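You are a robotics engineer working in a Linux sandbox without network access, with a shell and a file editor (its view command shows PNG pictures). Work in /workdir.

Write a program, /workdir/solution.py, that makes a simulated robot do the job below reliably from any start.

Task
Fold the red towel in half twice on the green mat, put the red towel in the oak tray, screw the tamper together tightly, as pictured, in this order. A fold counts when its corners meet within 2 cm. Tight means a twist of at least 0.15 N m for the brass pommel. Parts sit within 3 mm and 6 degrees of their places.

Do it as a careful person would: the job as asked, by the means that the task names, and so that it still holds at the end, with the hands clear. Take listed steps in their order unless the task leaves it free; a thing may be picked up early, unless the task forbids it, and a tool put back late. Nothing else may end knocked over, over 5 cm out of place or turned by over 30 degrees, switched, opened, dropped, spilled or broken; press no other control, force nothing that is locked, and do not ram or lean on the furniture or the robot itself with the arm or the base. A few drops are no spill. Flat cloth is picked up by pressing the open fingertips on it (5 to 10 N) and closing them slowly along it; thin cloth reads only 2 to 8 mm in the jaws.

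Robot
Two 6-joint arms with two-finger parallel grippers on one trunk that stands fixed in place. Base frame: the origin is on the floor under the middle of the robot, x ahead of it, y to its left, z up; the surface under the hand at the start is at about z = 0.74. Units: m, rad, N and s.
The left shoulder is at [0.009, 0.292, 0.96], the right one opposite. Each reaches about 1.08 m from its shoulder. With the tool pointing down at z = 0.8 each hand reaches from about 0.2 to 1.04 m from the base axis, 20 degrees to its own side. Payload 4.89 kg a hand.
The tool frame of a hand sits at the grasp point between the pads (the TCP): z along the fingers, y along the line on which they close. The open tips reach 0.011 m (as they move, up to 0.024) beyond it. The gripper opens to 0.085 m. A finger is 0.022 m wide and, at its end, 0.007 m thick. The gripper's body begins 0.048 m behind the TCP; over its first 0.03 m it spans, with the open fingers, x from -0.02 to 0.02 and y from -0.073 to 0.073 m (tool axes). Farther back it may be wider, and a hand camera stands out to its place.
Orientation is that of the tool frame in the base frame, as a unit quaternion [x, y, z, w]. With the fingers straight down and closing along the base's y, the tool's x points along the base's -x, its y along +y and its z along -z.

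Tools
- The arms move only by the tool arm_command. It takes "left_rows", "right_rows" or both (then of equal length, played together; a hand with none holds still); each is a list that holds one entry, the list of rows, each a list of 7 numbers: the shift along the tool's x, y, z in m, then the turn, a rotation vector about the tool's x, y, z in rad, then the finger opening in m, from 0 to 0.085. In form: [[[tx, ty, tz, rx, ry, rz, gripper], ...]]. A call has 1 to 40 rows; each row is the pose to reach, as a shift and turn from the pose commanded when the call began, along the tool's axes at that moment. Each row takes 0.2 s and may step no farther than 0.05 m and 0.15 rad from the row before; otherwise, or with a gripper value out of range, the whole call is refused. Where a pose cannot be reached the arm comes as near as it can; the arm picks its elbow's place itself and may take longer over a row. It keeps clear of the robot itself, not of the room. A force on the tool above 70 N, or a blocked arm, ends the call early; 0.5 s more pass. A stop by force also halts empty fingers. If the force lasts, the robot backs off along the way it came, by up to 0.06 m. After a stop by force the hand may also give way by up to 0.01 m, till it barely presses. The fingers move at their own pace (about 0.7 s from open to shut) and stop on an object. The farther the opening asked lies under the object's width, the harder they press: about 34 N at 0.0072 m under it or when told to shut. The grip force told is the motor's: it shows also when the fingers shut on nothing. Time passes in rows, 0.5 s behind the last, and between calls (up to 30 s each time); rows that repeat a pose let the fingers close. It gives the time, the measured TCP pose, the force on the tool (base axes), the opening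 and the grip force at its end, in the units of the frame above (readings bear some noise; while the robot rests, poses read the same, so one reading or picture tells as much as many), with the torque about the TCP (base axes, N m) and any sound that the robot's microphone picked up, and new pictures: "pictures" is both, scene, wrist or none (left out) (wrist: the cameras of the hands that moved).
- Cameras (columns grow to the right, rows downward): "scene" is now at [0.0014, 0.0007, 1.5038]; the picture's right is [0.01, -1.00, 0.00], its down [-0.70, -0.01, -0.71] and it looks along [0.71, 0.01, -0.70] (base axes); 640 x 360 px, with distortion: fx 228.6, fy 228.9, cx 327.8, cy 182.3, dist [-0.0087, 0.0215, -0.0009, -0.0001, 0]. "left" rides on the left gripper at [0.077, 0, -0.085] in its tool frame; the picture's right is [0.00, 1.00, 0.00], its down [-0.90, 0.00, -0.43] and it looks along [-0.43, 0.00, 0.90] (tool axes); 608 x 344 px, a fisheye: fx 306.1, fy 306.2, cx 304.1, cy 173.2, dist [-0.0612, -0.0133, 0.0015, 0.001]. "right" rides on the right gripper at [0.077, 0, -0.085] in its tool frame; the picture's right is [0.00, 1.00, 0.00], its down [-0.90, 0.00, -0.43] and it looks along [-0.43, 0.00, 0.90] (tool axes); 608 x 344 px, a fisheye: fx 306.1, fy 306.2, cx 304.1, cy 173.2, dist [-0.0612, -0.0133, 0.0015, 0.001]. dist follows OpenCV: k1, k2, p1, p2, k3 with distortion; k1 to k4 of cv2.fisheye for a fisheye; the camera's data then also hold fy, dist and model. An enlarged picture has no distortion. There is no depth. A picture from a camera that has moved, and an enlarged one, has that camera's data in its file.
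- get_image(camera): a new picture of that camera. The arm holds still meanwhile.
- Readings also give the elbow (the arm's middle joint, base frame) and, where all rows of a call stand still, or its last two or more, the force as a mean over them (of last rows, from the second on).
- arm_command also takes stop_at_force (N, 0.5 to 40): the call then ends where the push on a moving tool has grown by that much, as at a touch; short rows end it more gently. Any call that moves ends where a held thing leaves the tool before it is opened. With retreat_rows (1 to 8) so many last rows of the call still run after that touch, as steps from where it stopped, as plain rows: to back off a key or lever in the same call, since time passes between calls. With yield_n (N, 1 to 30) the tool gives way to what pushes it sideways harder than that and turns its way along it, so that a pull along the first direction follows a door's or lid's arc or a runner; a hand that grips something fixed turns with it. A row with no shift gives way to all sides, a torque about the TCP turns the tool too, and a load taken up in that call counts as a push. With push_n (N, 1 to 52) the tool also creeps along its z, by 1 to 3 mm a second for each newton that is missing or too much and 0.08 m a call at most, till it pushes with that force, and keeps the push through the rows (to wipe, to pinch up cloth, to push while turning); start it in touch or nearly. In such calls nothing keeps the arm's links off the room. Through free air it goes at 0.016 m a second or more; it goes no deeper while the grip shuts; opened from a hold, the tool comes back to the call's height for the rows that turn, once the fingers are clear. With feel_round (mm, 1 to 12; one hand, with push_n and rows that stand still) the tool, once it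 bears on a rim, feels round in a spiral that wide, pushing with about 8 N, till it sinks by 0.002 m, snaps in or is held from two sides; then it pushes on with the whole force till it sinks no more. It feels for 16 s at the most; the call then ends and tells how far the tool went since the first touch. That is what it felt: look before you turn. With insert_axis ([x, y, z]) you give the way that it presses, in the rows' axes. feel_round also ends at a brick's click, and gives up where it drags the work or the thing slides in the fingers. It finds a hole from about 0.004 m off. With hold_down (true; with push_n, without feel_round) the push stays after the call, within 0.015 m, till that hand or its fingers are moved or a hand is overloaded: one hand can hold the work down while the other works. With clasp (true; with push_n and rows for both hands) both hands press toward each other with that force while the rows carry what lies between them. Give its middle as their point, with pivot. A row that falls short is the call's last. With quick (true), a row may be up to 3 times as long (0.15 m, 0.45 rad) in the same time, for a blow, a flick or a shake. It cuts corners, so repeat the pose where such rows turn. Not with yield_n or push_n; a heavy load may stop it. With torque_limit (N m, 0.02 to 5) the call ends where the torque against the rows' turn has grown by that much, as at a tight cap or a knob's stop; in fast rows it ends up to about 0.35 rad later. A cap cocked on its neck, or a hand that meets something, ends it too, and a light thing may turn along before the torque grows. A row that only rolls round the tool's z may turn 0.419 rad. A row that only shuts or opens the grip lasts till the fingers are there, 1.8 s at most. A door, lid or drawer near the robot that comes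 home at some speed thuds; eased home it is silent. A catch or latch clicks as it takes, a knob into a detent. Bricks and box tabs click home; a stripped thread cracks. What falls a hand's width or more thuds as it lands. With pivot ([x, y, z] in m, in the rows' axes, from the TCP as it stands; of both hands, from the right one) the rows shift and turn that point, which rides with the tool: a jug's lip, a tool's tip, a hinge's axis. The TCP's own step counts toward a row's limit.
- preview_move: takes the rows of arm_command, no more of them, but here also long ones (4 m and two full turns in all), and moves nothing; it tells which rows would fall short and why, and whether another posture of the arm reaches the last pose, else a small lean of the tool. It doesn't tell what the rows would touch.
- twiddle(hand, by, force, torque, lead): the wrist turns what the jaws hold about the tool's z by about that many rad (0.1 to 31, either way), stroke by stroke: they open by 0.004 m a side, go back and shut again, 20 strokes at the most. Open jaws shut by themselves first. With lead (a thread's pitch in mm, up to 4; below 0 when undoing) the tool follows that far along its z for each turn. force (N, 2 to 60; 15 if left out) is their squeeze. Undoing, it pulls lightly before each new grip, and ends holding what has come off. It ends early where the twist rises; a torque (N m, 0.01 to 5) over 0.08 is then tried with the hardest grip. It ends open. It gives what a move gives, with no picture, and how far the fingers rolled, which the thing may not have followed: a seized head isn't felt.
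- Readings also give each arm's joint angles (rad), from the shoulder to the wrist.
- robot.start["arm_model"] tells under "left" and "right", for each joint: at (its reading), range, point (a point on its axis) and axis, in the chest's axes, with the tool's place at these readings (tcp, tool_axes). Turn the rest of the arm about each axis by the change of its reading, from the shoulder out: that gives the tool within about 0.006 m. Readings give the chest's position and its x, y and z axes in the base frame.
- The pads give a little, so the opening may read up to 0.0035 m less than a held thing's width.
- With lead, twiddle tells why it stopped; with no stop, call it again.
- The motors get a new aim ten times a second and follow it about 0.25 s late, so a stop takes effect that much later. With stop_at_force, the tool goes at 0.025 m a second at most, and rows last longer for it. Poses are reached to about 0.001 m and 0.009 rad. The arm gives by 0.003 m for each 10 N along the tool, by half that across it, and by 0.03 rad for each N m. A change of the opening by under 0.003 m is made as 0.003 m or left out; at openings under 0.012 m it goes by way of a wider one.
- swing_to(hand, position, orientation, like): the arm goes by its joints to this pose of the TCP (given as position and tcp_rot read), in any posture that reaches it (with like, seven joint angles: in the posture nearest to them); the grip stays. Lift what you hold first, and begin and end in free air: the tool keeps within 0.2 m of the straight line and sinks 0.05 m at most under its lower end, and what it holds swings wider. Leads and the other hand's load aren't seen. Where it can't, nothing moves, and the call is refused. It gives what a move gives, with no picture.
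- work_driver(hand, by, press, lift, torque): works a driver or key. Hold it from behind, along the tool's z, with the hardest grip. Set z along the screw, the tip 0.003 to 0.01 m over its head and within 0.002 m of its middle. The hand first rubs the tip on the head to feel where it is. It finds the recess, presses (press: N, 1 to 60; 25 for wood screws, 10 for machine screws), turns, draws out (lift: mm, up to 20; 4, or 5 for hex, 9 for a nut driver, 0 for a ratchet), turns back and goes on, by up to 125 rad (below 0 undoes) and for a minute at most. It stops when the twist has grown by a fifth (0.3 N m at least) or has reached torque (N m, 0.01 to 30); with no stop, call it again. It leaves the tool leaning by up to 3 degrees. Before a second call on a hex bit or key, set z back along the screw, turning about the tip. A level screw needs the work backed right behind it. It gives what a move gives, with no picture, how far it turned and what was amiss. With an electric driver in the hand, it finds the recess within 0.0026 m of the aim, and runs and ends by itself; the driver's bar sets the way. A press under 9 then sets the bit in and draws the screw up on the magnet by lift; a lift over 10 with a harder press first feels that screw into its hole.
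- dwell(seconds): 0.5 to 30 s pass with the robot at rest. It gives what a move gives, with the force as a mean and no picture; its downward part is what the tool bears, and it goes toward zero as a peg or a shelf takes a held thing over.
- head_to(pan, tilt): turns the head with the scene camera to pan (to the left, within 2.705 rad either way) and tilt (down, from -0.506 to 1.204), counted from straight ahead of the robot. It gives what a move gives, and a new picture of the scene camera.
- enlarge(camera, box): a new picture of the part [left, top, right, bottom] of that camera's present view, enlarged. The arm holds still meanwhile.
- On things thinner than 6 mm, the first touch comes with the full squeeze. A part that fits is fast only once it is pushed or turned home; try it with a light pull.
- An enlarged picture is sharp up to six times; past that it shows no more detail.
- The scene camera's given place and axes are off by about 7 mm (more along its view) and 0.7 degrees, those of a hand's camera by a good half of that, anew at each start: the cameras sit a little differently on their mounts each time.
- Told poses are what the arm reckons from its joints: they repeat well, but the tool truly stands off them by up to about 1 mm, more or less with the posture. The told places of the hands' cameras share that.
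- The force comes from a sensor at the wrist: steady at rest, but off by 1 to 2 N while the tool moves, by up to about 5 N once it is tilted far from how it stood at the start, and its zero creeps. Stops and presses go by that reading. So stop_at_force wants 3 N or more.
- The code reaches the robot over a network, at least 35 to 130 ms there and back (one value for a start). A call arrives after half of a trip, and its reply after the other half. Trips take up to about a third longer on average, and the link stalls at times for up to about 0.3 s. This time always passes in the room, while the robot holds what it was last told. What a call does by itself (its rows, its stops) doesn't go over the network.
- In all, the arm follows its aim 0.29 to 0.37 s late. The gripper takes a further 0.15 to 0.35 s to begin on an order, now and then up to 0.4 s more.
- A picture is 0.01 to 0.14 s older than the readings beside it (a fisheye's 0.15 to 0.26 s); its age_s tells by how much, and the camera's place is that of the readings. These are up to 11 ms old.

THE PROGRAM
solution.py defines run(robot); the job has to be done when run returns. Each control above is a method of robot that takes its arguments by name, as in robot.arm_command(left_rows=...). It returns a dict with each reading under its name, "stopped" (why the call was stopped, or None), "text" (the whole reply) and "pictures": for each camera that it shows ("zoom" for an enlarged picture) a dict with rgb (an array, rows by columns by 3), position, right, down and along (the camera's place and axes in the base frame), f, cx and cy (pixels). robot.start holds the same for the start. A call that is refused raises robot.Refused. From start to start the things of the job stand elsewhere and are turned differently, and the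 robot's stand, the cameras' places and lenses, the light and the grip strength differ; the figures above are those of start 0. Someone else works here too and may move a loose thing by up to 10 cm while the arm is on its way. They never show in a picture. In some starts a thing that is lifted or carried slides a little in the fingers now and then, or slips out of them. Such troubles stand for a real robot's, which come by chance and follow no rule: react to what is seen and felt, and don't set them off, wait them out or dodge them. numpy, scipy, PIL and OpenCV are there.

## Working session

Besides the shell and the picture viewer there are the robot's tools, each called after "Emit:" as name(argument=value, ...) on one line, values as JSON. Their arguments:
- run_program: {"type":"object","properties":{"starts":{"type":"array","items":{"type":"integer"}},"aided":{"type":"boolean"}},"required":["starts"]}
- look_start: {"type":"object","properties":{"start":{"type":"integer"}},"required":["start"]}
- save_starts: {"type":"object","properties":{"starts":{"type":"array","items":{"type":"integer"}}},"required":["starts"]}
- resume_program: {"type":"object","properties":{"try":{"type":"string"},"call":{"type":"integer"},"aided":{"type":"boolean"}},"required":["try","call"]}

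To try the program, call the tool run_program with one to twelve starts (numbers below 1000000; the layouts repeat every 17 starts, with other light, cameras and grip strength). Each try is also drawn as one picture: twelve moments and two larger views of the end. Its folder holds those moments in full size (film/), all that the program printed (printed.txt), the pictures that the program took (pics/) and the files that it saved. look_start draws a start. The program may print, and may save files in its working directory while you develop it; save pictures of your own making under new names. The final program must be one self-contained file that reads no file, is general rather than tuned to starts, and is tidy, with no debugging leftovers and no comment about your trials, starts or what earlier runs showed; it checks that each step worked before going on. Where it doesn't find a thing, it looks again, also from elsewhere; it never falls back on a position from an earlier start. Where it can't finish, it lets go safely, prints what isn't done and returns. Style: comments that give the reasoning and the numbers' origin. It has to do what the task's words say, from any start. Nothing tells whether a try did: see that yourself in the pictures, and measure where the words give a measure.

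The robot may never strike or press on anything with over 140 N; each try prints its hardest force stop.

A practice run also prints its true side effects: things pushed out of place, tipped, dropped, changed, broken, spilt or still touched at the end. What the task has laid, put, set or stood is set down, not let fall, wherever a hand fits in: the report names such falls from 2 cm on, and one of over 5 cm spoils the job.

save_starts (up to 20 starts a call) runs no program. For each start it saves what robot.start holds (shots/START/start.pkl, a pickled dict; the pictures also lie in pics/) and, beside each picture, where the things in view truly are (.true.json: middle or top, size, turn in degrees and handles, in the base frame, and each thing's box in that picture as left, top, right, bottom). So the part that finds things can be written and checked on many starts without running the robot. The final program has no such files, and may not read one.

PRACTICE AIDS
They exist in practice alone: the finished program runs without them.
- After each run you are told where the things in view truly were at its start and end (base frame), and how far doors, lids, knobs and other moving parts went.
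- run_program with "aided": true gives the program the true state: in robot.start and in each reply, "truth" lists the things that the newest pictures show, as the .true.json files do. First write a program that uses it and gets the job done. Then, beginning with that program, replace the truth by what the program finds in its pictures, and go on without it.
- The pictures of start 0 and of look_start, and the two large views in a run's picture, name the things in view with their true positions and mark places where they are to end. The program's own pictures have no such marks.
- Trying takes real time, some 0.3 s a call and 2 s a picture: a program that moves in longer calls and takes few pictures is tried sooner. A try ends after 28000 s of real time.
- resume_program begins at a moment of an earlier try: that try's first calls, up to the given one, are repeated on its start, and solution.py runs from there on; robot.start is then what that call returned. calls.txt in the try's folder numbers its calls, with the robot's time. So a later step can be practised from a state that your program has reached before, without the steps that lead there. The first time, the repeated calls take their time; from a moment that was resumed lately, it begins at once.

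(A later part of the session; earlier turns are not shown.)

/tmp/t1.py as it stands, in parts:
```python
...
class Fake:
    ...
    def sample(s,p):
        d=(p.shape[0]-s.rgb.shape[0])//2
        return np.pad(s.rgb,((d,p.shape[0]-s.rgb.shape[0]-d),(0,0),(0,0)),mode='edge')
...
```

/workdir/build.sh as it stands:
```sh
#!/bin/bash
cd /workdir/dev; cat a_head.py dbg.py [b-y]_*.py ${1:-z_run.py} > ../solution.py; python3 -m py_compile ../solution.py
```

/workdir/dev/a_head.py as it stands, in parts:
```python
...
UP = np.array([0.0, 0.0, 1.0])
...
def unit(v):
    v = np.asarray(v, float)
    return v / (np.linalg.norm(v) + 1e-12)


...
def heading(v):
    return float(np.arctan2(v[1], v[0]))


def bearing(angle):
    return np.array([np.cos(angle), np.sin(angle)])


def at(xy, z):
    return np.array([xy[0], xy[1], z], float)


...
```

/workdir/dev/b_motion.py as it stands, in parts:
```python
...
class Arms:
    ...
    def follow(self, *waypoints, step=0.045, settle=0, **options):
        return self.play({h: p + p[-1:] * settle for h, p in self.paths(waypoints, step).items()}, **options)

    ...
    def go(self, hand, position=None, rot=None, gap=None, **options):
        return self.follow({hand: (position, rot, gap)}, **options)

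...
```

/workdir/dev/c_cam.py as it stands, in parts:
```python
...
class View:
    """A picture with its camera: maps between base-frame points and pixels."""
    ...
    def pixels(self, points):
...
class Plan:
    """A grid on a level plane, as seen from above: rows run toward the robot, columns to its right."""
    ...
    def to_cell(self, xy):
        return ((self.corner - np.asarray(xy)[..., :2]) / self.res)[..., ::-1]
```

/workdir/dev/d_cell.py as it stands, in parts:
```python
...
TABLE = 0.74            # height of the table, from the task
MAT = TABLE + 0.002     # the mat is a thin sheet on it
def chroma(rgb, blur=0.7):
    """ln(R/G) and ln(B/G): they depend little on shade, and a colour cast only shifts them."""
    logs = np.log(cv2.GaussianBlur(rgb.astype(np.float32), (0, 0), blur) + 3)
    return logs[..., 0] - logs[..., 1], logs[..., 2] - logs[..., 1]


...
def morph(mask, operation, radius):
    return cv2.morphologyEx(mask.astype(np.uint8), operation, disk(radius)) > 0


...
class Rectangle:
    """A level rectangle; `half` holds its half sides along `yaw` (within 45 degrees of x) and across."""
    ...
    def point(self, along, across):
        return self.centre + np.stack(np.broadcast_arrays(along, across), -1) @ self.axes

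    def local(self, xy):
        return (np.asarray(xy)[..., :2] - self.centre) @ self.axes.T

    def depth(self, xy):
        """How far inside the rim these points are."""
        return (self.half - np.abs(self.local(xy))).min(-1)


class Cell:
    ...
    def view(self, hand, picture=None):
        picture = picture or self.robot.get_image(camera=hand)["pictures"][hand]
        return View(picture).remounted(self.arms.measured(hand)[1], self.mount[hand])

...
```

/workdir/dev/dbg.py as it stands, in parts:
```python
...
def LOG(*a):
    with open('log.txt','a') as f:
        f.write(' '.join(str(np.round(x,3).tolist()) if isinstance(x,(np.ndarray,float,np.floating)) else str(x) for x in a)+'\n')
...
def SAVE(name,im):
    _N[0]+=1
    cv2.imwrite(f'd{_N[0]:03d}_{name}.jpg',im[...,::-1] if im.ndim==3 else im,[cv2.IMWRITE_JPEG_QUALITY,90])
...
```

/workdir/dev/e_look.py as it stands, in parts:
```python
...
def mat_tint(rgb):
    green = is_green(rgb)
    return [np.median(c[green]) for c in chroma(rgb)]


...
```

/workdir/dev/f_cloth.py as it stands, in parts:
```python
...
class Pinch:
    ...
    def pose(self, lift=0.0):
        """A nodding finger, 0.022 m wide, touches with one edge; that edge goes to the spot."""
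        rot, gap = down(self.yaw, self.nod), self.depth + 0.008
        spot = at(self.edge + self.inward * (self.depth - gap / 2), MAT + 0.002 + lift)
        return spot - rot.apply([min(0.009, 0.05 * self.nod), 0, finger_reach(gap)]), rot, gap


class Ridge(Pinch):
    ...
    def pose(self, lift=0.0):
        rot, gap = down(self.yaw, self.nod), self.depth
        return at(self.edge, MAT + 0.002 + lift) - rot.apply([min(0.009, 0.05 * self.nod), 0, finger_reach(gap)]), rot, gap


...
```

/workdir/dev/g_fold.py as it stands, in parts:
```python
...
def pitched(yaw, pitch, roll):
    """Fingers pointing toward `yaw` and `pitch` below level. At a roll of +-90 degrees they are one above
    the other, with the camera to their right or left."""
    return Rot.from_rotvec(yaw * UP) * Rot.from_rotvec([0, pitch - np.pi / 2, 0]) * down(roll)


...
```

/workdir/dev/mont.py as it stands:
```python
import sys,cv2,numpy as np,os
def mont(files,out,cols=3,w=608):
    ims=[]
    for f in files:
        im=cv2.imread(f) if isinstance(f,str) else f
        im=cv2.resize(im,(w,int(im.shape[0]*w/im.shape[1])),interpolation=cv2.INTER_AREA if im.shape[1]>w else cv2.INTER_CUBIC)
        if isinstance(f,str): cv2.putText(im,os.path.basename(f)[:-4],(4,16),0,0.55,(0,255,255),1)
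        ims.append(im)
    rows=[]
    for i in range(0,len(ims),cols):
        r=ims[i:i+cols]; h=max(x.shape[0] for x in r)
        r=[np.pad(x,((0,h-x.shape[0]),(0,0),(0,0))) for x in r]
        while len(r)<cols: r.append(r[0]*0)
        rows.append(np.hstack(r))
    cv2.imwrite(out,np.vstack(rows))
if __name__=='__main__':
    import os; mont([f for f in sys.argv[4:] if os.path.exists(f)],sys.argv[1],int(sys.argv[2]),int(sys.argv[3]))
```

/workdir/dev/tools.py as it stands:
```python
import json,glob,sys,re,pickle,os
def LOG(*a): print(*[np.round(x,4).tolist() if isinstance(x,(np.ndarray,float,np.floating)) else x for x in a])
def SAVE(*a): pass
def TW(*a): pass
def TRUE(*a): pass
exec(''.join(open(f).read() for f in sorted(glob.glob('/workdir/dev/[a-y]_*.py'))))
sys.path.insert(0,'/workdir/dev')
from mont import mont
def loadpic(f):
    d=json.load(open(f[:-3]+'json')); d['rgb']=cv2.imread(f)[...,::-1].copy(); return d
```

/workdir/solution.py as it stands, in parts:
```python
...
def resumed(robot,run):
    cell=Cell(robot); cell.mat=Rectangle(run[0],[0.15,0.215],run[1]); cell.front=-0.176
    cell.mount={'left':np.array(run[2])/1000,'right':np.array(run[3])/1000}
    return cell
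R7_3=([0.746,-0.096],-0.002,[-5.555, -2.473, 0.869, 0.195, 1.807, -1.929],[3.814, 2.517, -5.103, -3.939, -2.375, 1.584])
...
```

```bash
cd /workdir; for s in 102 104 106 107 108 109 111 112 113 114 117 118; do echo == $s; grep -v '^rim\|^mat\|^mount\|^leaflet\|^towel\|centred\|rolled \[' runs/044_start$s/log.txt | sed 's/\/[0-9]*\]/]/; s/ Tz [-0-9.]*//; s/ tilt 0//g; s/, /,/g' | awk '!/picked|moved \[?0.00[0-3]/ || /tilt/' | cut -c1-150; tail -2 runs/044_start$s/printed.txt; done
```

```text
== 102
   tamping disc moved 0.0 yaw 0.102 nod 0.0
[47s] carried [745,-64,856] w 8.0 Fz -2.9 g disc [0,0,-27] -100 
   blue collar moved 0.0 yaw 0.155 nod 0.0
[90s] carried [744,-199,814] w 56.0 Fz -1.7 collar [-1,1,-18] -2 
[118s] over [745,-64,859] w 55.5 Fz -1.0 collar [0,0,-17] -2 g disc [0,0,-80] -100 
[124s] in -0.8 miss [0.1 0.2 0. ] [745,-64,779] w 55.5 Fz 0.3 collar [0,0,-17] -2 g disc [0,0,0] -100 
   walnut grip moved 0.0 yaw -0.039 nod 0.0
[142s] carried [744,-199,830] w 32.8 Fz -0.7 t grip [-1,0,-20] -41 
[171s] over [744,-64,876] w 32.5 Fz -0.9 t grip [0,0,-20] -38 g disc [0,0,-97] -100 
[177s] in -0.9 miss [0.1 0.2 0. ] [745,-65,806] w 32.5 Fz -0.2 t grip [0,1,-20] -38 g disc [0,1,-26] -100 
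   brass pommel moved 0.0 yaw 0.16 nod 0.0
[192s] carried [744,-198,817] w 32.5 Fz -1.3 pommel [-1,1,-16] 180 
[221s] over [744,-64,863] w 32.5 Fz -1.4 pommel [-1,0,-16] 180 g disc [0,0,-84] -100 
[225s] in -1.3 miss [0.4 0.5 0. ] [745,-64,832] w 32.5 Fz -0.2 pommel [-1,0,-16] 180 g disc [-1,0,-53] -100 
stopped: the twist at the wrist rose to the torque asked for
[318s] tightened [746,-64,884] w 60.0 Fz -0.6 pommel [-1,2,-72] 87 g disc [-1,2,-105] 177 collar [-1,2,-122] -85 
top 79.1
[325s] end [744,-62,922] w 85.3 Fz -0.2 pommel [1,0,-110] 87 g disc [1,0,-143] 177 
== 104
TROUBLE the tamping disc was not gripped
== 106
   tamping disc moved 0.0 yaw 0.087 nod 0.0
[51s] carried [745,-65,856] w 8.0 Fz -2.9 g disc [0,0,-27] -41 
   blue collar moved 0.0 yaw 0.166 nod 0.0
[94s] carried [805,-257,814] w 0.0 Fz 0.1 collar [37,-35,-69] 0 
[121s] over [745,-65,859] w 55.0 Fz 0.2 collar [0,0,-17] 0 g disc [0,0,-80] -41 
[128s] in -0.4 miss [0.  0.2 0. ] [745,-65,779] w 55.0 Fz 1.1 collar [0,0,-17] 0 g disc [0,0,0] -41 
   walnut grip moved 0.0 yaw 0.185 nod 0.0
[145s] carried [744,-199,830] w 32.0 Fz 0.9 t grip [-1,0,-20] -108 
[174s] over [745,-65,876] w 32.0 Fz 0.4 t grip [0,0,-20] -108 g disc [0,0,-97] -41 
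[180s] in -5.9 miss [-0.3  0.   0. ] [745,-65,800] w 32.0 Fz 2.3 t grip [0,0,-15] -108 g disc [0,0,-21] -41 
NOT SEATED
== 107
[44s] picked [908,-184,804] w 7.9 Fz 0.0 g disc [1,-1,-25] -156 tilt 4 
   tamping disc moved 0.0 yaw 0.272 nod 0.0
[48s] carried [694,-14,856] w 7.9 Fz -2.8 g disc [1,-1,-25] -171 tilt 4 
   blue collar moved 0.0 yaw 0.21 nod 0.0
[92s] carried [751,-224,814] w 0.0 Fz -0.7 collar [32,-42,-69] -72 
[118s] over [693,-15,859] w 55.1 Fz -0.9 collar [1,-1,-16] -72 g disc [0,0,-80] -171 
[124s] in 7.6 miss [0.2 0.5 0. ] [693,-15,787] w 55.1 Fz -0.7 collar [1,-1,-17] -72 g disc [0,0,-8] -171 
NOT SEATED
== 108
   tamping disc moved 0.0 yaw 0.137 nod 0.4
[52s] carried [792,-17,858] w 8.0 Fz -2.4 g disc [2,2,-30] -71 
   blue collar moved 0.0 yaw 0.15 nod 0.0
[97s] carried [804,-169,813] w 0.0 Fz 0.3 collar [33,-54,-67] -4 tilt 3 
[124s] over [796,-15,860] w 55.3 Fz -0.5 collar [-1,1,-16] 0 tilt 2 g disc [-1,1,-81] -72 
[130s] in -1.1 miss [-0.7 -0.1  0. ] [794,-15,778] w 55.3 Fz 1.3 collar [-1,1,-15] 0 tilt 2 g disc [-1,1,1] -72 
   walnut grip moved 0.0 yaw 0.234 nod 0.0
[147s] carried [794,-152,830] w 33.5 Fz 0.2 t grip [0,2,-20] 54 
[176s] over [795,-15,876] w 33.5 Fz 0.3 t grip [-1,2,-20] 54 g disc [-2,1,-97] -72 
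[180s] in 46.9 miss [-0.5 -0.6  0. ] [795,-15,853] w 33.5 Fz 0.1 t grip [-1,2,-21] 54 g disc [-2,1,-74] -72 
NOT SEATED
== 109
   tamping disc moved 0.0 yaw 0.3 nod 0.0
[50s] carried [695,-16,856] w 0.0 Fz -0.2 g disc [-11,-61,-77] -140 
   blue collar moved 0.0 yaw 0.265 nod 0.3
[93s] carried [696,-151,817] w 57.5 Fz 0.0 collar [0,0,-20] 59 
[122s] over [695,-148,859] w 9.9 Fz -0.4 collar [0,-3,-112] 61 g disc [-11,71,-80] -140 STOP stopped in row 5 (right hand): the held thing left the to
TROUBLE the blue collar slipped in the fingers
== 111
   tamping disc moved 0.0 yaw 0.247 nod 0.05
[49s] carried [696,-15,856] w 8.0 Fz -2.7 g disc [1,0,-27] -85 
   blue collar moved 0.0 yaw 0.163 nod 0.0
[95s] carried [695,-149,814] w 58.0 Fz -0.8 collar [1,-1,-17] 163 
[125s] over [697,-15,860] w 58.0 Fz -0.5 collar [0,0,-17] 163 g disc [-1,-1,-81] -85 
[131s] in -0.4 miss [-0.5 -0.5  0. ] [696,-16,779] w 58.0 Fz 0.4 collar [0,0,-17] 163 g disc [0,0,0] -85 
   walnut grip moved 0.0 yaw 0.249 nod 0.0
[148s] carried [696,-150,830] w 32.4 Fz 0.1 t grip [0,0,-20] 33 
[178s] over [696,-16,876] w 32.4 Fz -0.1 t grip [-1,0,-20] 34 g disc [0,0,-97] -85 
[184s] in -0.9 miss [0.4 0.2 0. ] [697,-15,806] w 32.4 Fz 1.0 t grip [-1,-1,-20] 34 g disc [-1,-1,-26] -85 
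   brass pommel moved 0.0 yaw 0.24 nod 0.5
[204s] carried [691,-149,820] w 34.0 Fz -1.1 pommel [6,-1,-19] 16 
[234s] over [696,-16,863] w 34.0 Fz -1.3 pommel [-1,0,-17] 16 g disc [0,0,-84] -85 
[238s] in -1.0 miss [0.8 0.4 0. ] [697,-16,832] w 34.0 Fz 0.3 pommel [-1,0,-16] 16 g disc [-1,0,-53] -85 
stopped: the arm has no room for the strokes
stopped: the grip shut on nothing
[376s] tightened [723,-14,894] w 60.0 Fz -0.5 pommel [-21,-8,-81] -74 g disc [-21,-8,-114] -175 collar [-22,-7,-131] 73 
top 79.1
[385s] end [696,-16,922] w 85.2 Fz 0.0 pommel [5,-6,-110] -74 g disc [5,-6,-143] -175 
== 112
TROUBLE the tamping disc was not gripped
== 113
   tamping disc moved 0.0 yaw 0.077 nod 0.0
[48s] carried [745,-66,856] w 8.2 Fz -2.4 g disc [0,0,-27] -174 
[89s] picked [953,-128,763] w 55.8 Fz 0.9 collar [-1,-1,-16] 17 tilt 2 
   blue collar moved 0.0 yaw 0.315 nod 0.15
[92s] carried [747,-201,815] w 55.8 Fz 0.0 collar [-1,0,-17] -1 tilt 2 
[121s] over [744,-66,859] w 55.1 Fz -0.3 collar [1,1,-16] -1 g disc [1,1,-80] -174 
[127s] in -1.4 miss [-0.1  0.3  0. ] [745,-66,778] w 55.1 Fz 1.2 collar [0,0,-16] -1 g disc [0,0,1] -174 
   walnut grip moved 0.0 yaw 0.151 nod 0.0
[143s] carried [745,-201,830] w 33.7 Fz 0.4 t grip [1,0,-20] -55 
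[172s] over [745,-66,876] w 33.7 Fz 0.2 t grip [0,0,-20] -54 g disc [0,0,-97] -174 
[178s] in -0.9 miss [-0.3 -0.3  0. ] [745,-66,806] w 33.7 Fz 1.1 t grip [0,0,-20] -55 g disc [0,0,-26] -174 
   brass pommel moved 0.0 yaw 0.139 nod 0.0
[194s] carried [745,-201,818] w 32.3 Fz -0.8 pommel [0,-1,-15] 107 
[224s] over [744,-66,863] w 32.3 Fz -0.6 pommel [0,0,-16] 107 g disc [0,0,-84] -174 
[228s] in -1.3 miss [0.3 0.1 0. ] [744,-66,832] w 32.3 Fz 1.0 pommel [0,0,-16] 107 g disc [0,0,-53] -174 
stopped: the twist at the wrist rose to the torque asked for
[321s] tightened [748,-66,882] w 59.8 Fz -0.1 pommel [-1,1,-70] 52 g disc [-1,1,-103] 137 collar [-1,2,-120] -50 
top 78.4
[329s] end [745,-65,922] w 85.3 Fz 0.8 pommel [2,0,-110] 52 g disc [2,0,-143] 137 
== 114
   tamping disc moved 0.0 yaw 0.115 nod 0.0
[50s] carried [670,-165,855] w 0.0 Fz -0.0 g disc [-20,-74,-76] -163 
   blue collar moved 0.0 yaw 0.176 nod 0.25
[95s] carried [696,-200,816] w 0.0 Fz 0.3 collar [34,-5,-69] -27 
[122s] over [650,-239,859] w 57.2 Fz -0.5 collar [0,0,-17] -27 g disc [0,0,-80] -163 
[129s] in -0.9 miss [-0.  -0.3  0. ] [650,-239,779] w 57.2 Fz 1.0 collar [0,0,-17] -27 g disc [0,0,0] -163 
   walnut grip moved 0.0 yaw 0.097 nod 0.0
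[147s] carried [694,-200,830] w 32.8 Fz -0.0 t grip [0,0,-19] -66 
[177s] over [651,-239,876] w 32.4 Fz -0.1 t grip [0,0,-20] -73 g disc [-1,0,-97] -163 
[184s] in -1.1 miss [-0.   0.3  0. ] [651,-239,805] w 32.4 Fz 0.6 t grip [-1,0,-20] -73 g disc [-1,0,-26] -163 
   brass pommel moved 0.0 yaw 0.14 nod 0.0
[200s] carried [709,-236,818] w 0.0 Fz 0.2 pommel [69,-39,-68] -166 tilt 180 
[227s] over [650,-239,863] w 33.7 Fz -1.0 pommel [0,0,-17] -168 tilt 180 g disc [0,0,-84] -163 
[231s] in 8.3 miss [-0.   0.1  0. ] [650,-239,842] w 33.7 Fz 0.9 pommel [0,0,-17] -168 tilt 180 g disc [0,0,-63] -163 
NOT SEATED
== 117
   tamping disc moved 0.0 yaw 0.152 nod 0.0
[50s] carried [694,-15,856] w 8.1 Fz -2.5 g disc [0,1,-27] 22 
   blue collar moved 0.0 yaw 0.186 nod 0.0
[96s] carried [693,-150,813] w 56.7 Fz -0.6 collar [0,1,-17] -79 
[125s] over [693,-14,859] w 56.7 Fz -0.5 collar [0,1,-16] -79 g disc [0,1,-80] 22 
[132s] in -0.9 miss [0.4 0.1 0. ] [694,-14,779] w 56.7 Fz 0.7 collar [-1,1,-17] -79 g disc [-1,1,0] 22 
TROUBLE the walnut grip was not gripped
== 118
[48s] picked [841,-329,804] w 8.0 Fz 0.9 g disc [0,0,-25] -97 tilt 1 
   tamping disc moved 0.0 yaw 0.115 nod 0.0
[52s] carried [695,-116,856] w 8.0 Fz -2.2 g disc [0,1,-25] -104 
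TROUBLE the blue collar was not gripped
```

```bash
cd /workdir; ls runs/044_start114/v*png | tr '\n' ' '; python3 - <<'EOF'
import cv2,numpy as np,glob
fs=[f'runs/044_start{s}/v001_disc_over_{i}.png' for s,i in ((106,1),(108,1),(111,1),(117,1))]
ims=[cv2.imread(f) for f in fs]
crop=lambda f: cv2.resize(cv2.imread(f)[60:260,204:404],(304,304),interpolation=cv2.INTER_CUBIC)
near=[crop(sorted(glob.glob(f'runs/044_start{s}/v*{n}_near_0.png'))[k]) for s,n,k in ((114,'mmel',0),(114,'mmel',-1),(106,'disc',0),(108,'disc',0))]
cv2.imwrite('/tmp/m.png',np.vstack([np.hstack(ims[:2]),np.hstack(ims[2:]),np.hstack(near)]))
EOF
cat runs/044_start118/log.txt | tail -3 | cut -c1-200; for s in 104 112 117 118; do python3 - <<EOF
import glob
f=sorted(glob.glob('runs/044_start$s/v*near.txt'))[-1]; d=eval(open(f).read()); print(f,[(k[-6:],v['centre']) for k,v in d['truth'].items()])
EOF
done
```

```text
runs/044_start114/v001_disc_over_0.png runs/044_start114/v001_disc_over_1.png runs/044_start114/v002_disc_near_0.png runs/044_start114/v003_disc_near_0.png runs/044_start114/v004_disc_near_0.png runs/044_start114/v005_llar_near_0.png runs/044_start114/v006_llar_near_0.png runs/044_start114/v007_llar_near_0.png runs/044_start114/v008_grip_near_0.png runs/044_start114/v009_grip_near_0.png runs/044_start114/v010_llar_near_0.png runs/044_start114/v011_mmel_near_0.png runs/044_start114/v012_mmel_near_0.png [52s/107] carried [695, -116, 856] w 8.0 Fz -2.2 Tz 0.0 g disc [0, 1, -25] -104 tilt 0 
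[82s/130] centred [696, -115, 806] w 8.0 Fz 0.4 Tz 0.02 g disc [-1, 0, -27] -103 tilt 0 
TROUBLE the blue collar was not gripped
runs/044_start104/v002_disc_near.txt [('g disc', [0.955, -0.303, 0.777]), ('collar', [0.877, -0.252, 0.745]), ('t grip', [0.72, -0.26, 0.758]), ('pommel', [0.784, -0.312, 0.749])]
runs/044_start112/v002_disc_near.txt [('g disc', [0.976, -0.301, 0.777]), ('collar', [0.875, -0.304, 0.745]), ('t grip', [0.783, -0.327, 0.758]), ('pommel', [0.75, -0.262, 0.749])]
runs/044_start117/v008_grip_near.txt [('g disc', [0.693, -0.013, 0.779]), ('collar', [0.693, -0.013, 0.762]), ('t grip', [0.94, -0.072, 0.758]), ('pommel', [0.896, -0.257, 0.749])]
runs/044_start118/v005_llar_near.txt [('g disc', [0.695, -0.115, 0.779]), ('collar', [0.943, -0.396, 0.745]), ('t grip', [0.656, -0.321, 0.759]), ('pommel', [0.745, -0.381, 0.749])]
```

View /tmp/m.png

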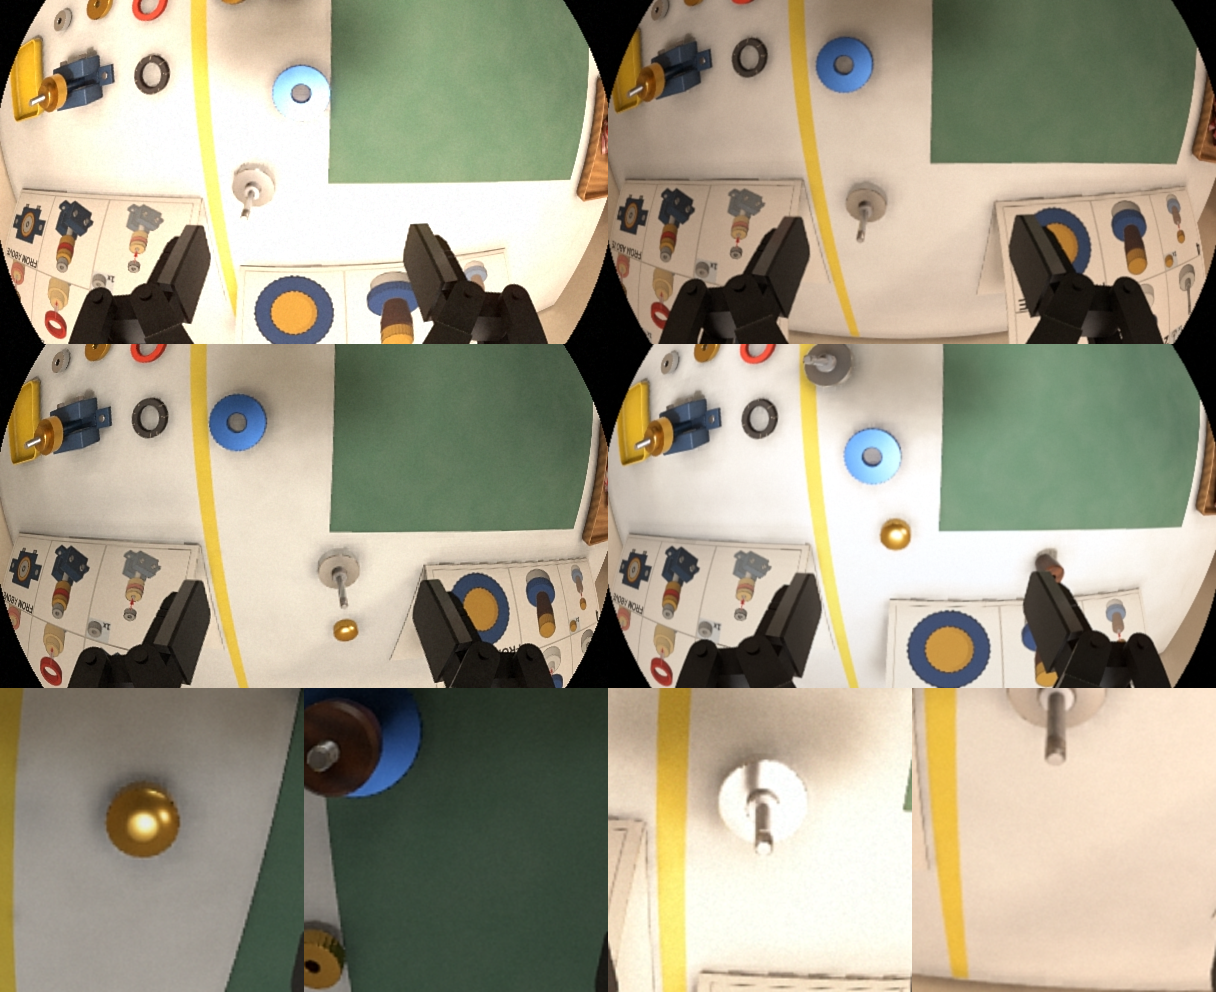

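```bash
cd /workdir; python3 - <<'EOF'
s=open('dev/exp9.txt').read()
open('dev/exp9_lib.txt','w').write(s[:s.index('def run(robot)')])
EOF
cat > dev/exp8.txt <<'EOF'
def run(robot):
    cell=resumed(robot,R7_3); arms=cell.arms; arms.gap['right']=0.05
    xy=np.array([0.686,-0.125])
    arms.go('right',arms.pos['right']+0.1*UP); arms.go('right',*arms.pose('right',[0.65,-0.4,1.0],0,0.085))
    yaw=heading(xy-arms.model['left'].points[0][:2]); rot=pitched(yaw,0.9,0)
    p=at(xy-0.075*bearing(yaw),MAT+0.035)
    arms.follow({'left':(p+[0,0,0.1],rot,0.085)},{'left':(p,rot,0.085)},settle=3)
    v=cell.view('left'); c=v.pixels(at(xy,MAT+0.04))
    z=robot.enlarge(camera='left',box=[int(c[0]-75),int(c[1]-75),int(c[0]+75),min(343,int(c[1]+75))])['pictures']['zoom']
    v=cell.view('left',z); side=bearing(yaw+np.pi/2)
    u=np.arange(-0.04,0.04,0.0001); h=np.arange(0.09,-0.005,-0.0001)
    pts=at(xy,MAT)+u[None,:,None]*at(side,0)+h[:,None,None]*UP
    im=(255*(v.sample(pts)/255.)**0.6).astype(np.uint8)
    for k in range(0,90,10): cv2.line(im,(0,900-k*10),(800,900-k*10),(0,255,255),1)
    for k in range(-30,31,10): cv2.line(im,(400+k*10,0),(400+k*10,950),(0,255,255),1)
    SAVE('side',im); LOG(v.origin)
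EOF
cd dev; cat x_common.txt exp9_lib.txt exp8.txt > zz.txt; cd ..; ./build.sh zz.txt
```

```text
(no output)
```

Emit:
resume_program(try="runs/040_start3", call=86, aided=true)

```text
start 3: the program ran to its end; ended at 299 s after 5 calls; force stops 0; side effects: none; picture: runs/045_start3/film.png
truly, at the start (base frame, m): red towel middle [0.783, -0.088, 0.763], its own corners [[0.728, -0.098, 0.743], [0.813, -0.185, 0.749], [0.817, -0.104, 0.795], [0.804, 0.027, 0.743]], 25% lying open; green mat top [0.745, -0.095, 0.742], turned -90.0 degrees; towel tray top [0.723, 0.239, 0.746], turned -91.0 degrees; tamping disc middle [1.057, -0.33, 0.777], turned -48.0 degrees; blue levelling collar middle [0.655, -0.357, 0.745], turned 100.0 degrees; walnut tamper grip middle [0.827, -0.474, 0.758], turned -178.0 degrees; brass pommel middle [0.758, -0.362, 0.749], turned -57.0 degrees; new seal middle [0.675, -0.503, 0.745], turned -90.0 degrees; brass crown disc middle [0.655, -0.581, 0.745], turned -90.0 degrees; knurled nut middle [0.655, -0.653, 0.748], turned -90.0 degrees; cracked seal middle [0.76, -0.503, 0.745], turned -90.0 degrees; oak tray middle [0.723, 0.239, 0.754], turned -91.0 degrees; yellow tray middle [0.72, -0.76, 0.751], turned -90.0 degrees
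truly, at the end (base frame, m): red towel middle [0.749, 0.251, 0.768], its own corners [[0.754, 0.227, 0.747], [0.812, 0.305, 0.751], [0.81, 0.185, 0.755], [0.668, 0.296, 0.747]], 24% lying open; green mat top [0.745, -0.095, 0.742], turned -90.0 degrees; towel tray top [0.723, 0.239, 0.746], turned -91.0 degrees; tamping disc middle [0.687, -0.125, 0.779], turned -103.0 degrees; blue levelling collar middle [0.686, -0.125, 0.762], turned 44.0 degrees; walnut tamper grip middle [0.687, -0.125, 0.785], turned 133.0 degrees; brass pommel middle [0.687, -0.125, 0.812], turned -108.0 degrees; new seal middle [0.675, -0.503, 0.745], turned -90.0 degrees; cracked seal middle [0.76, -0.503, 0.745], turned -90.0 degrees; brass crown disc middle [0.655, -0.581, 0.745], turned -90.0 degrees; oak tray middle [0.723, 0.239, 0.754], turned -91.0 degrees; knurled nut middle [0.655, -0.653, 0.748], turned -90.0 degrees; leaflet middle [1.039, -0.028, 0.873], turned -91.0 degrees; yellow tray middle [0.72, -0.76, 0.751], turned -90.0 degrees
```

View /workdir/runs/045_start3/d001_side.jpg

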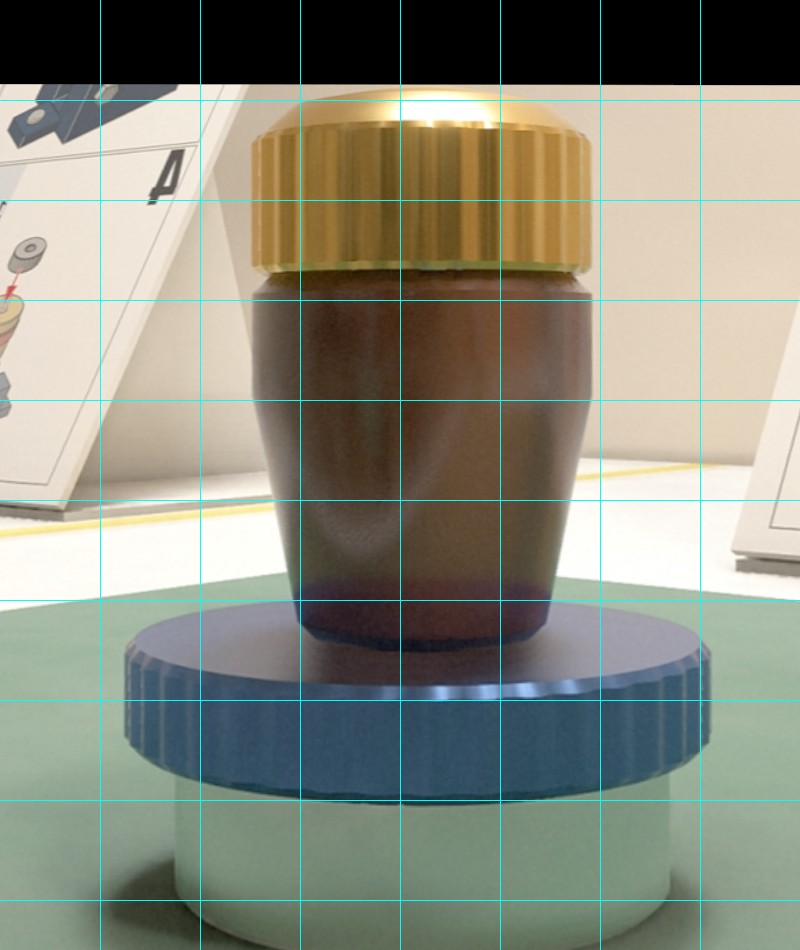

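```bash
cd /workdir; cat > dev/h_parts.py <<'EOF'


# ---------------------------------------------------------------------------- seeing the tamper's parts

class Part:
    """A turned part. Its sizes, given in mm, were measured in close pictures and with the jaws.
    pieces: convex pieces from the foot up, each a list of (height, radius).
    bores: radius of the dark hole in its foot and in its top.
    colour: ranges of ln(R/G) and ln(B/G), less those of the white table.
    hold: the height at which it is gripped."""

    def __init__(self, name, pieces, bores, colour, hold):
        self.name, self.colour, self.hold = name, colour, hold / 1000
        self.pieces, self.bores = [np.array(p) / 1000 for p in pieces], np.array(bores) / 1000
        self.profile = np.vstack(self.pieces)
        self.height, self.radius = self.profile.max(0)
        self.width = 2 * np.interp(self.hold, *self.profile.T)

    def coloured(self, rgb, white):
        return np.all([(low < c - w) & (c - w < high) for c, w, (low, high) in zip(chroma(rgb), white, self.colour)], 0)

    def axes(self):
        """The ways it can come to rest: upright, on its head, or lying on its longest side."""
        if len(self.pieces) > 1 or self.height < self.radius:
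            return [UP]
        rise = np.diff(self.profile, axis=0)
        rise = heading(rise[rise[:, 0].argmax()])
        return [UP, -UP] + [at(bearing(a) * np.cos(rise), np.sin(rise)) for a in np.arange(0, 6.28, np.pi / 12)]


DISC = Part("tamping disc", [[(0, 24.5), (14.5, 24.5)], [(15, 9), (24, 9)], [(24, 4), (74, 4)]], (0, 0), ((-0.12, 0.2), (-0.25, 0.15)), 55)
COLLAR = Part("blue collar", [[(0, 29), (9, 29), (10, 28)]], (10, 10), ((-3, -0.08), (0.06, 3)), 5)
GRIP = Part("walnut grip", [[(0, 12.5), (23.5, 17), (34.5, 17), (36, 15)]], (4.5, 4.5), ((0.06, 0.9), (-0.7, 0.12)), 29)
POMMEL = Part("brass pommel", [[(0, 16.5), (1, 17), (14, 17), (16.5, 12), (18, 3)]], (4.5, 0), ((0.1, 0.7), (-4, -0.45)), 7)


class Sight:
    """A part at rest on the level `floor`; `point` is where its axis passes between the jaws."""

    def __init__(self, part, xy, floor, axis=UP, score=0.0):
        self.part, self.floor, self.axis, self.score = part, floor, axis, score
        heights, radii = part.profile.T
        lowest = ((heights - part.hold) * axis[2] - radii * np.hypot(*axis[:2])).min()
        self.point, self.upright, self.lying = at(xy, floor - lowest), axis[2] > 0.9, abs(axis[2]) < 0.5

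    def drawing(self, origin, z, res):
        """The part as a camera at `origin` sees it against the level z, centred on `point`:
        1 and 2 for the sides and faces that it turns to the camera, 3 for its bore."""
        across = unit(np.cross(self.axis, [0.3, 1, 0]))
        turn = np.linspace(0, 2 * np.pi, 40)[:, None]
        circle = np.cos(turn) * across + np.sin(turn) * np.cross(self.axis, across)

        def cells(rings):
            points = np.vstack([self.point + (h - self.part.hold) * self.axis + r * circle for h, r in rings])
            flat = origin + (points - origin) * (z - origin[2]) / (points[:, 2:] - origin[2])
            return (self.point - flat)[:, 1::-1] / res

        size = int(np.abs(cells(self.part.profile)).max() + 0.009 / res)
        image = np.zeros((2 * size + 1,) * 2, np.uint8)

        def fill(rings, label):
            cv2.fillConvexPoly(image, cv2.convexHull(((cells(rings) + size) * 16).astype(np.int32)), label, shift=4)

        along = (origin - self.point) @ self.axis + self.part.hold
        end = -1 if along > self.part.hold else 0
        for piece in self.part.pieces:
            fill(piece, 1)
            if not 0 < along < self.part.height and (self.part.bores[end] or len(self.part.pieces) > 1):
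                fill([piece[end]], 2)
                if self.part.bores[end]:
                    fill([(piece[end, 0], self.part.bores[end])], 3)
        return image


def edge_field(channels, faint):
    """Each cell's edge as exp(2i * direction of its normal), fading where the slope is under `faint`.
    Shiny metal is now brighter, now darker than the table, so the sign is dropped."""
    smooth = cv2.GaussianBlur(channels.astype(np.float32), (0, 0), 0.8)
    slope = np.atleast_3d(cv2.Sobel(smooth, cv2.CV_32F, 1, 0) + 1j * cv2.Sobel(smooth, cv2.CV_32F, 0, 1)) / 8
    return (slope ** 2).mean(-1) / ((np.abs(slope) ** 2).mean(-1) + faint ** 2)


def white_of(rgb):
    """The white table's ln(R/G) and ln(B/G): it makes up most of the brightest unclipped pixels."""
    level = np.where(rgb.max(-1) < 245, rgb.min(-1), 0)
    return [np.median(c[level >= np.percentile(level, 95)]) for c in chroma(rgb)]


class Patch:
    """What one picture shows round a place, redrawn from above, to be compared with drawings of a part."""

    def __init__(self, view, white, part, centre, half, z, res):
        self.view, self.part, self.plan = view, part, Plan(centre, half, z, res)
        rgb = view.sample(self.plan.points)
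        self.logs = np.log(rgb.astype(np.float32) + 12)
        self.edges, self.colour = edge_field(self.logs, 15 * res), part.coloured(rgb, white).astype(np.float32)

    def likeness(self, sight, margin):
        """From 0 to about 1, for the part shifted by up to `margin` cells either way: the share of
        its edges that show, times how well its colour fills it, and its bore's darkness."""
        labels = sight.drawing(self.view.origin, self.plan.z, self.plan.res)
        reach = len(labels) // 2 + margin

        def mean(image, weights):
            window = cv2.getRectSubPix(image, (2 * reach + 1,) * 2, tuple(map(float, self.plan.to_cell(sight.point))))
            return cv2.matchTemplate(window, weights.astype(np.float32), cv2.TM_CCORR) / (np.abs(weights).sum() + 1e-6)

        drawn = edge_field(np.array([0, 1, 2, 1])[labels], 0.3)
        total = np.abs(drawn).sum()
        edges = sum(mean(np.ascontiguousarray(f(self.edges)), f(drawn)) * np.abs(f(drawn)).sum() / total for f in (np.real, np.imag))
        body, band = labels > 0, int(0.003 / self.plan.res)
        colour = mean(self.colour, labels == 2 if self.part is DISC else body & (labels < 3))
        if self.part is not DISC:
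            colour -= 0.5 * mean(self.colour, morph(body, cv2.MORPH_DILATE, 2 * band) & ~morph(body, cv2.MORPH_DILATE, band))
        return np.maximum(edges, 0) * np.clip(0.2 + colour, 0, 1)


def fit(patches, part, xy, floor, reach):
    """The likeliest resting pose within `reach` of this place."""
    res, best = patches[0].plan.res, Sight(part, xy, floor)
    margin = int(reach / res)
    for axis in part.axes():
        score = np.mean([patch.likeness(Sight(part, xy, floor, axis), margin) for patch in patches], 0)
        if score.max() > best.score:
            peak = np.array(np.unravel_index(score.argmax(), score.shape))
            best = Sight(part, xy[:2] - (peak - margin) * res, floor, axis, score.max())
    return best
EOF
cat > dev/ptest.py <<'EOF'
exec(open('/workdir/dev/tools.py').read())
PARTS={p.name:p for p in (DISC,COLLAR,GRIP,POMMEL)}
def loadv(f):
    d=eval(open(f).read()); d['mat']=Rectangle(*d['mat'])
    for i,v in enumerate(d['views']): v['rgb']=cv2.imread(f[:-4]+f'_{i}.png')[...,::-1].copy()
    d['views']=[View(v) for v in d['views']]
    return d
if __name__=='__main__':
    rows={p:[] for p in PARTS}; 
    for f in sorted(glob.glob('/workdir/runs/044*/v*.txt')):
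        d=loadv(f)
        for v in d['views']:
            w=white_of(v.rgb); C=chroma(v.rgb)
            for n,t in d['truth'].items():
                p=PARTS[n]
                if not t or t['tilt']>5 or t['foot_top_z'][0]>0.745: continue
                if 'near' in f and n[-4:].strip() not in f: continue
                c=np.array(t['centre']); z=t['foot_top_z'][0]
                h,r={DISC:(0.015,0.017),COLLAR:(0.01,0.02),GRIP:(0.036,0.01),POMMEL:(0.016,0.011)}[p]
                pts=at(c,z+h)+r*np.array([at(bearing(a),0) for a in np.arange(0,6.28,0.3)])
                uv=v.pixels(pts)
                if uv.min()<5 or uv[:,0].max()>560 or uv[:,1].max()>220: continue
                rows[n].append([np.median(v.sample(pts[None],c_)[0])-w_ for c_,w_ in zip(C,w)]+list(w))
    for n,r in rows.items(): print(n,len(r),np.round(np.percentile(np.array(r),[0,5,50,95,100],axis=0).T,2).tolist())
    for f in sorted(glob.glob('/workdir/runs/044*/v001*.txt')):
        d=loadv(f); v=d['views'][0]; w=white_of(v.rgb); C=chroma(v.rgb)
        pts=np.array([at(d['mat'].point(a,-0.352),TABLE) for a in np.arange(-0.12,0.1,0.01)])
        print(np.round([np.median(v.sample(pts[None],c_)[0])-w_ for c_,w_ in zip(C,w)],2),np.round(np.array(mat_tint(v.rgb))-w,2),end=' | ')
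EOF
python3 dev/ptest.py
```

```text
tamping disc 43 [[-0.1, -0.09, -0.04, 0.05, 0.1], [-0.14, -0.05, 0.08, 0.12, 0.18], [0.0, 0.03, 0.06, 0.1, 0.11], [-0.18, -0.13, -0.1, -0.05, -0.0]]
blue collar 26 [[-0.54, -0.52, -0.45, -0.24, -0.22], [0.08, 0.13, 0.48, 0.53, 0.54], [0.02, 0.03, 0.07, 0.1, 0.11], [-0.15, -0.13, -0.1, -0.04, -0.03]]
walnut grip 23 [[-0.1, -0.08, 0.05, 0.38, 0.46], [-0.26, -0.22, 0.03, 0.06, 0.11], [0.03, 0.03, 0.08, 0.1, 0.11], [-0.18, -0.13, -0.11, -0.05, -0.05]]
brass pommel 18 [[0.24, 0.28, 0.34, 0.36, 0.37], [-1.05, -1.04, -0.97, -0.78, -0.74], [0.03, 0.03, 0.07, 0.1, 0.1], [-0.18, -0.13, -0.1, -0.05, -0.04]]
[ 0.12 -0.9 ] [-0.25 -0.17] | [ 0.12 -0.91] [-0.25 -0.18] | [-0.07 -0.6 ] [-0.25 -0.16] | [ 0.12 -0.88] [-0.27 -0.17] | [ 0.13 -0.9 ] [-0.25 -0.17] | [ 0.09 -0.81] [-0.26 -0.16] | [ 0.13 -0.9 ] [-0.25 -0.16] | [-0.08 -0.35] [-0.23 -0.11] | [-0.1 -0.7] [-0.28 -0.14] | [ 0.13 -0.95] [-0.28 -0.17] | [ 0.07 -0.69] [-0.25 -0.17] | [ 0.1  -0.81] [-0.25 -0.16] | 
```

```bash
cd /workdir; python3 - <<'EOF'
s=open('dev/h_parts.py').read()
s=s.replace('((-0.12, 0.2), (-0.25, 0.15))','((-0.15, 0.15), (-0.2, 0.25))').replace('((-3, -0.08), (0.06, 3))','((-3, -0.14), (0.04, 3))')
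s=s.replace('((0.06, 0.9), (-0.7, 0.12))','((0.05, 0.8), (-0.6, 0.15))').replace('((0.1, 0.7), (-4, -0.45))','((0.17, 0.6), (-4, -0.55))')
a=s.index('def white_of'); s=s[:a]+'''class Patch:
    """What one picture shows round a place, redrawn from above, to be compared with drawings of a part."""

    def __init__(self, view, white, part, centre, half, res):
        self.view, self.part, self.plan = view, part, Plan(centre, np.asarray(half), TABLE + min(part.hold, 0.02), res)
        rgb = view.sample(self.plan.points)
        logs = np.log(rgb.astype(np.float32) + 12)
        self.light, self.colour = logs.mean(-1), part.coloured(rgb, white).astype(np.float32)
        self.edges = edge_field(logs, 15 * res)

    def blobs(self):
        """High where a patch of the part's size has its colour, or its round outline, and the rest has not."""
        radius = self.part.radius / self.plan.res
        steps = np.arange(-int(1.7 * radius), int(1.7 * radius) + 1)
        offsets = steps + 1j * steps[:, None]
        rho = np.abs(offsets) / radius

        def mean(image, zone, wave=1):
            return cv2.filter2D(np.ascontiguousarray(image), -1, (zone * wave / zone.sum()).astype(np.float32))

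        inside = mean(self.colour, rho < 0.9)
        if self.part is not DISC:
            return inside - mean(self.colour, (rho > 1.35) & (rho < 1.7))
        rim, wave = np.abs(rho - 1) < 0.1, np.exp(2j * np.angle(offsets))
        return inside * (mean(self.edges.real, rim, wave.real) + mean(self.edges.imag, rim, wave.imag))

    def likeness(self, sight, margin):
        """From 0 to about 1, for the part shifted by up to `margin` cells either way: the share of its
        edges that show, times how well its colour fills it, times whether its bore is dark."""
        labels = sight.drawing(self.view.origin, self.plan.z, self.plan.res)
        reach = len(labels) // 2 + margin

        def mean(image, weights, total=None):
            window = cv2.getRectSubPix(np.ascontiguousarray(image), (2 * reach + 1,) * 2, tuple(map(float, self.plan.to_cell(sight.point))))
            return cv2.matchTemplate(window, weights.astype(np.float32), cv2.TM_CCORR) / (total or weights.sum() + 1e-6)

        drawn = edge_field(np.array([0, 1, 2, 1])[labels], 0.3)
        score = np.maximum(sum(mean(f(self.edges), f(drawn), np.abs(drawn).sum()) for f in (np.real, np.imag)), 0)
        body, band = labels > 0, int(0.003 / self.plan.res)
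        if self.part is DISC:
            return score * mean(self.colour, labels == 2)
        around = morph(body, cv2.MORPH_DILATE, 2 * band) & ~morph(body, cv2.MORPH_DILATE, band)
        score *= np.clip(0.4 + mean(self.colour, body & (labels < 3)) - mean(self.colour, around), 0, 1)
        if self.part is not COLLAR and (labels == 3).sum() > 0.25 * np.pi * (0.0045 / self.plan.res) ** 2:
            score *= np.clip(0.5 + 1.2 * (mean(self.light, labels == 2) - mean(self.light, labels == 3)), 0.5, 1.15)
        return score


def fit(patches, sight, axes, reach):
    """The likeliest resting pose within `reach` of this one."""
    res, part, xy = patches[0].plan.res, sight.part, sight.point[:2]
    margin, best = int(reach / res), Sight(part, xy, sight.floor)
    for axis in axes:
        score = np.mean([patch.likeness(Sight(part, xy, sight.floor, axis), margin) for patch in patches], 0)
        if score.max() > best.score:
            peak = np.array(np.unravel_index(score.argmax(), score.shape))
            best = Sight(part, xy - (peak - margin) * res, sight.floor, axis, score.max())
    return best


def candidates(cell, view, part, centre, half, count, raised=0.0):
    """The likeliest poses of the part in this area of one picture, the best first."""
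    mat, white = cell.mat, cell.white
    wide = Patch(view, white, part, centre, half, 0.002)
    blobs = wide.blobs() * (mat.local(wide.plan.xy)[..., 0] > cell.front)
    peaks = np.flatnonzero((blobs == ndimage.maximum_filter(blobs, 11)) & (blobs > 0.08))
    sights = []
    for xy in wide.plan.xy.reshape(-1, 2)[peaks[np.argsort(-blobs.flat[peaks])[:count]]]:
        sight = Sight(part, xy, raised + (MAT if mat.depth(xy) > 0 else TABLE))
        sights.append(fit([Patch(view, white, part, xy, [0.11 if part is DISC else 0.07] * 2, 0.001)], sight, part.axes(), 0.016))
    return sorted(sights, key=lambda sight: -sight.score)
'''
open('dev/h_parts.py','w').write(s)
EOF
cat > dev/ptest2.py <<'EOF'
exec(open('/workdir/dev/ptest.py').read().split("if __name__")[0])
import time
class C: pass
def cell_of(d,f):
    c=C(); c.mat=d['mat']; c.front=-0.176
    v=loadv(sorted(glob.glob(os.path.dirname(f)+'/v001*.txt'))[0])['views'][0]
    c.white=np.array(mat_tint(v.rgb))+[0.25,0.17]; return c
def kind(s): return 'U' if s.upright else 'L' if s.lying else 'I'
if __name__=='__main__':
  t0=time.time()
  for f in sorted(glob.glob('/workdir/runs/044*/v001*.txt')):
    d=loadv(f); cell=cell_of(d,f); out=[]
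    for n,t in d['truth'].items():
        o=n[-4:]
        for v in d['views']:
            ss=candidates(cell,v,PARTS[n],cell.mat.point(0.1,-0.15),np.array([0.3,0.38]),6)
            e=[np.linalg.norm(s.point[:2]-t['centre'][:2]) for s in ss]
            good=[(s,x) for s,x in zip(ss,e) if x<0.012]; bad=[s for s,x in zip(ss,e) if x>0.025]
            o+=' '+(f'{kind(good[0][0])}{good[0][0].score:.2f}' if good else '  -  ')+'/'+(f'{bad[0].score:.2f}' if bad else '  - ')
        out.append(o)
    print(f[-22:-19],' | '.join(out))
  print(time.time()-t0)
EOF
python3 dev/ptest2.py
```

```text
102 disc U0.75/0.41 U0.58/0.42 | llar U0.92/  -  U0.90/  -  | grip U0.90/0.42   -  /0.32 | mmel   -  /0.93   -  /0.76
104 disc U0.70/0.47 U0.58/0.41 | llar U0.91/  -  U0.89/  -  | grip L0.55/0.40   -  /0.32 | mmel   -  /0.92   -  /0.66
106 disc U0.72/0.33 U0.56/0.35 | llar U0.87/  -  U0.64/0.19 | grip   -  /0.34   -  /0.31 | mmel   -  /0.91   -  /0.66
107 disc U0.57/0.37 U0.62/0.40 | llar U0.91/  -  U0.90/  -  | grip U0.75/0.31 U0.83/0.36 | mmel   -  /0.93   -  /0.71
108 disc U0.61/0.45 U0.71/0.44 | llar U0.91/  -  U0.92/  -  | grip U0.56/0.44   -  /0.41 | mmel   -  /0.93   -  /0.68
109 disc U0.51/0.39   -  /0.44 | llar U0.66/0.26 U0.91/  -  | grip U0.97/0.34 U0.94/0.43 | mmel   -  /0.94   -  /0.74
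111 disc U0.54/0.40 U0.66/0.37 | llar U0.91/  -  U0.91/  -  | grip   -  /0.33   -  /0.30 | mmel   -  /0.92 U0.93/0.73
112 disc U0.58/0.33 U0.56/0.34 | llar U0.87/  -  U0.87/  -  | grip U0.87/0.47   -  /0.26 | mmel   -  /0.93   -  /0.31
113 disc U0.66/0.34 U0.51/0.35 | llar U0.14/0.28 U0.82/  -  | grip U0.94/0.33 U0.61/0.28 | mmel   -  /0.93   -  /0.66
114 disc U0.62/0.30   -  /0.43 | llar U0.54/0.29 U0.90/  -  | grip U0.90/0.09 U0.94/0.26 | mmel U0.93/0.91 U0.89/0.73
117 disc U0.51/0.37 U0.47/0.38 | llar U0.91/  -  U0.85/  -  | grip   -  /0.24   -  /0.28 | mmel   -  /0.93 U0.82/0.74
118 disc U0.61/0.32 U0.48/0.35 | llar U0.82/0.26 U0.91/0.17 | grip U0.41/0.30   -  /0.30 | mmel   -  /0.88 U0.87/0.75
32.69632267951965
```

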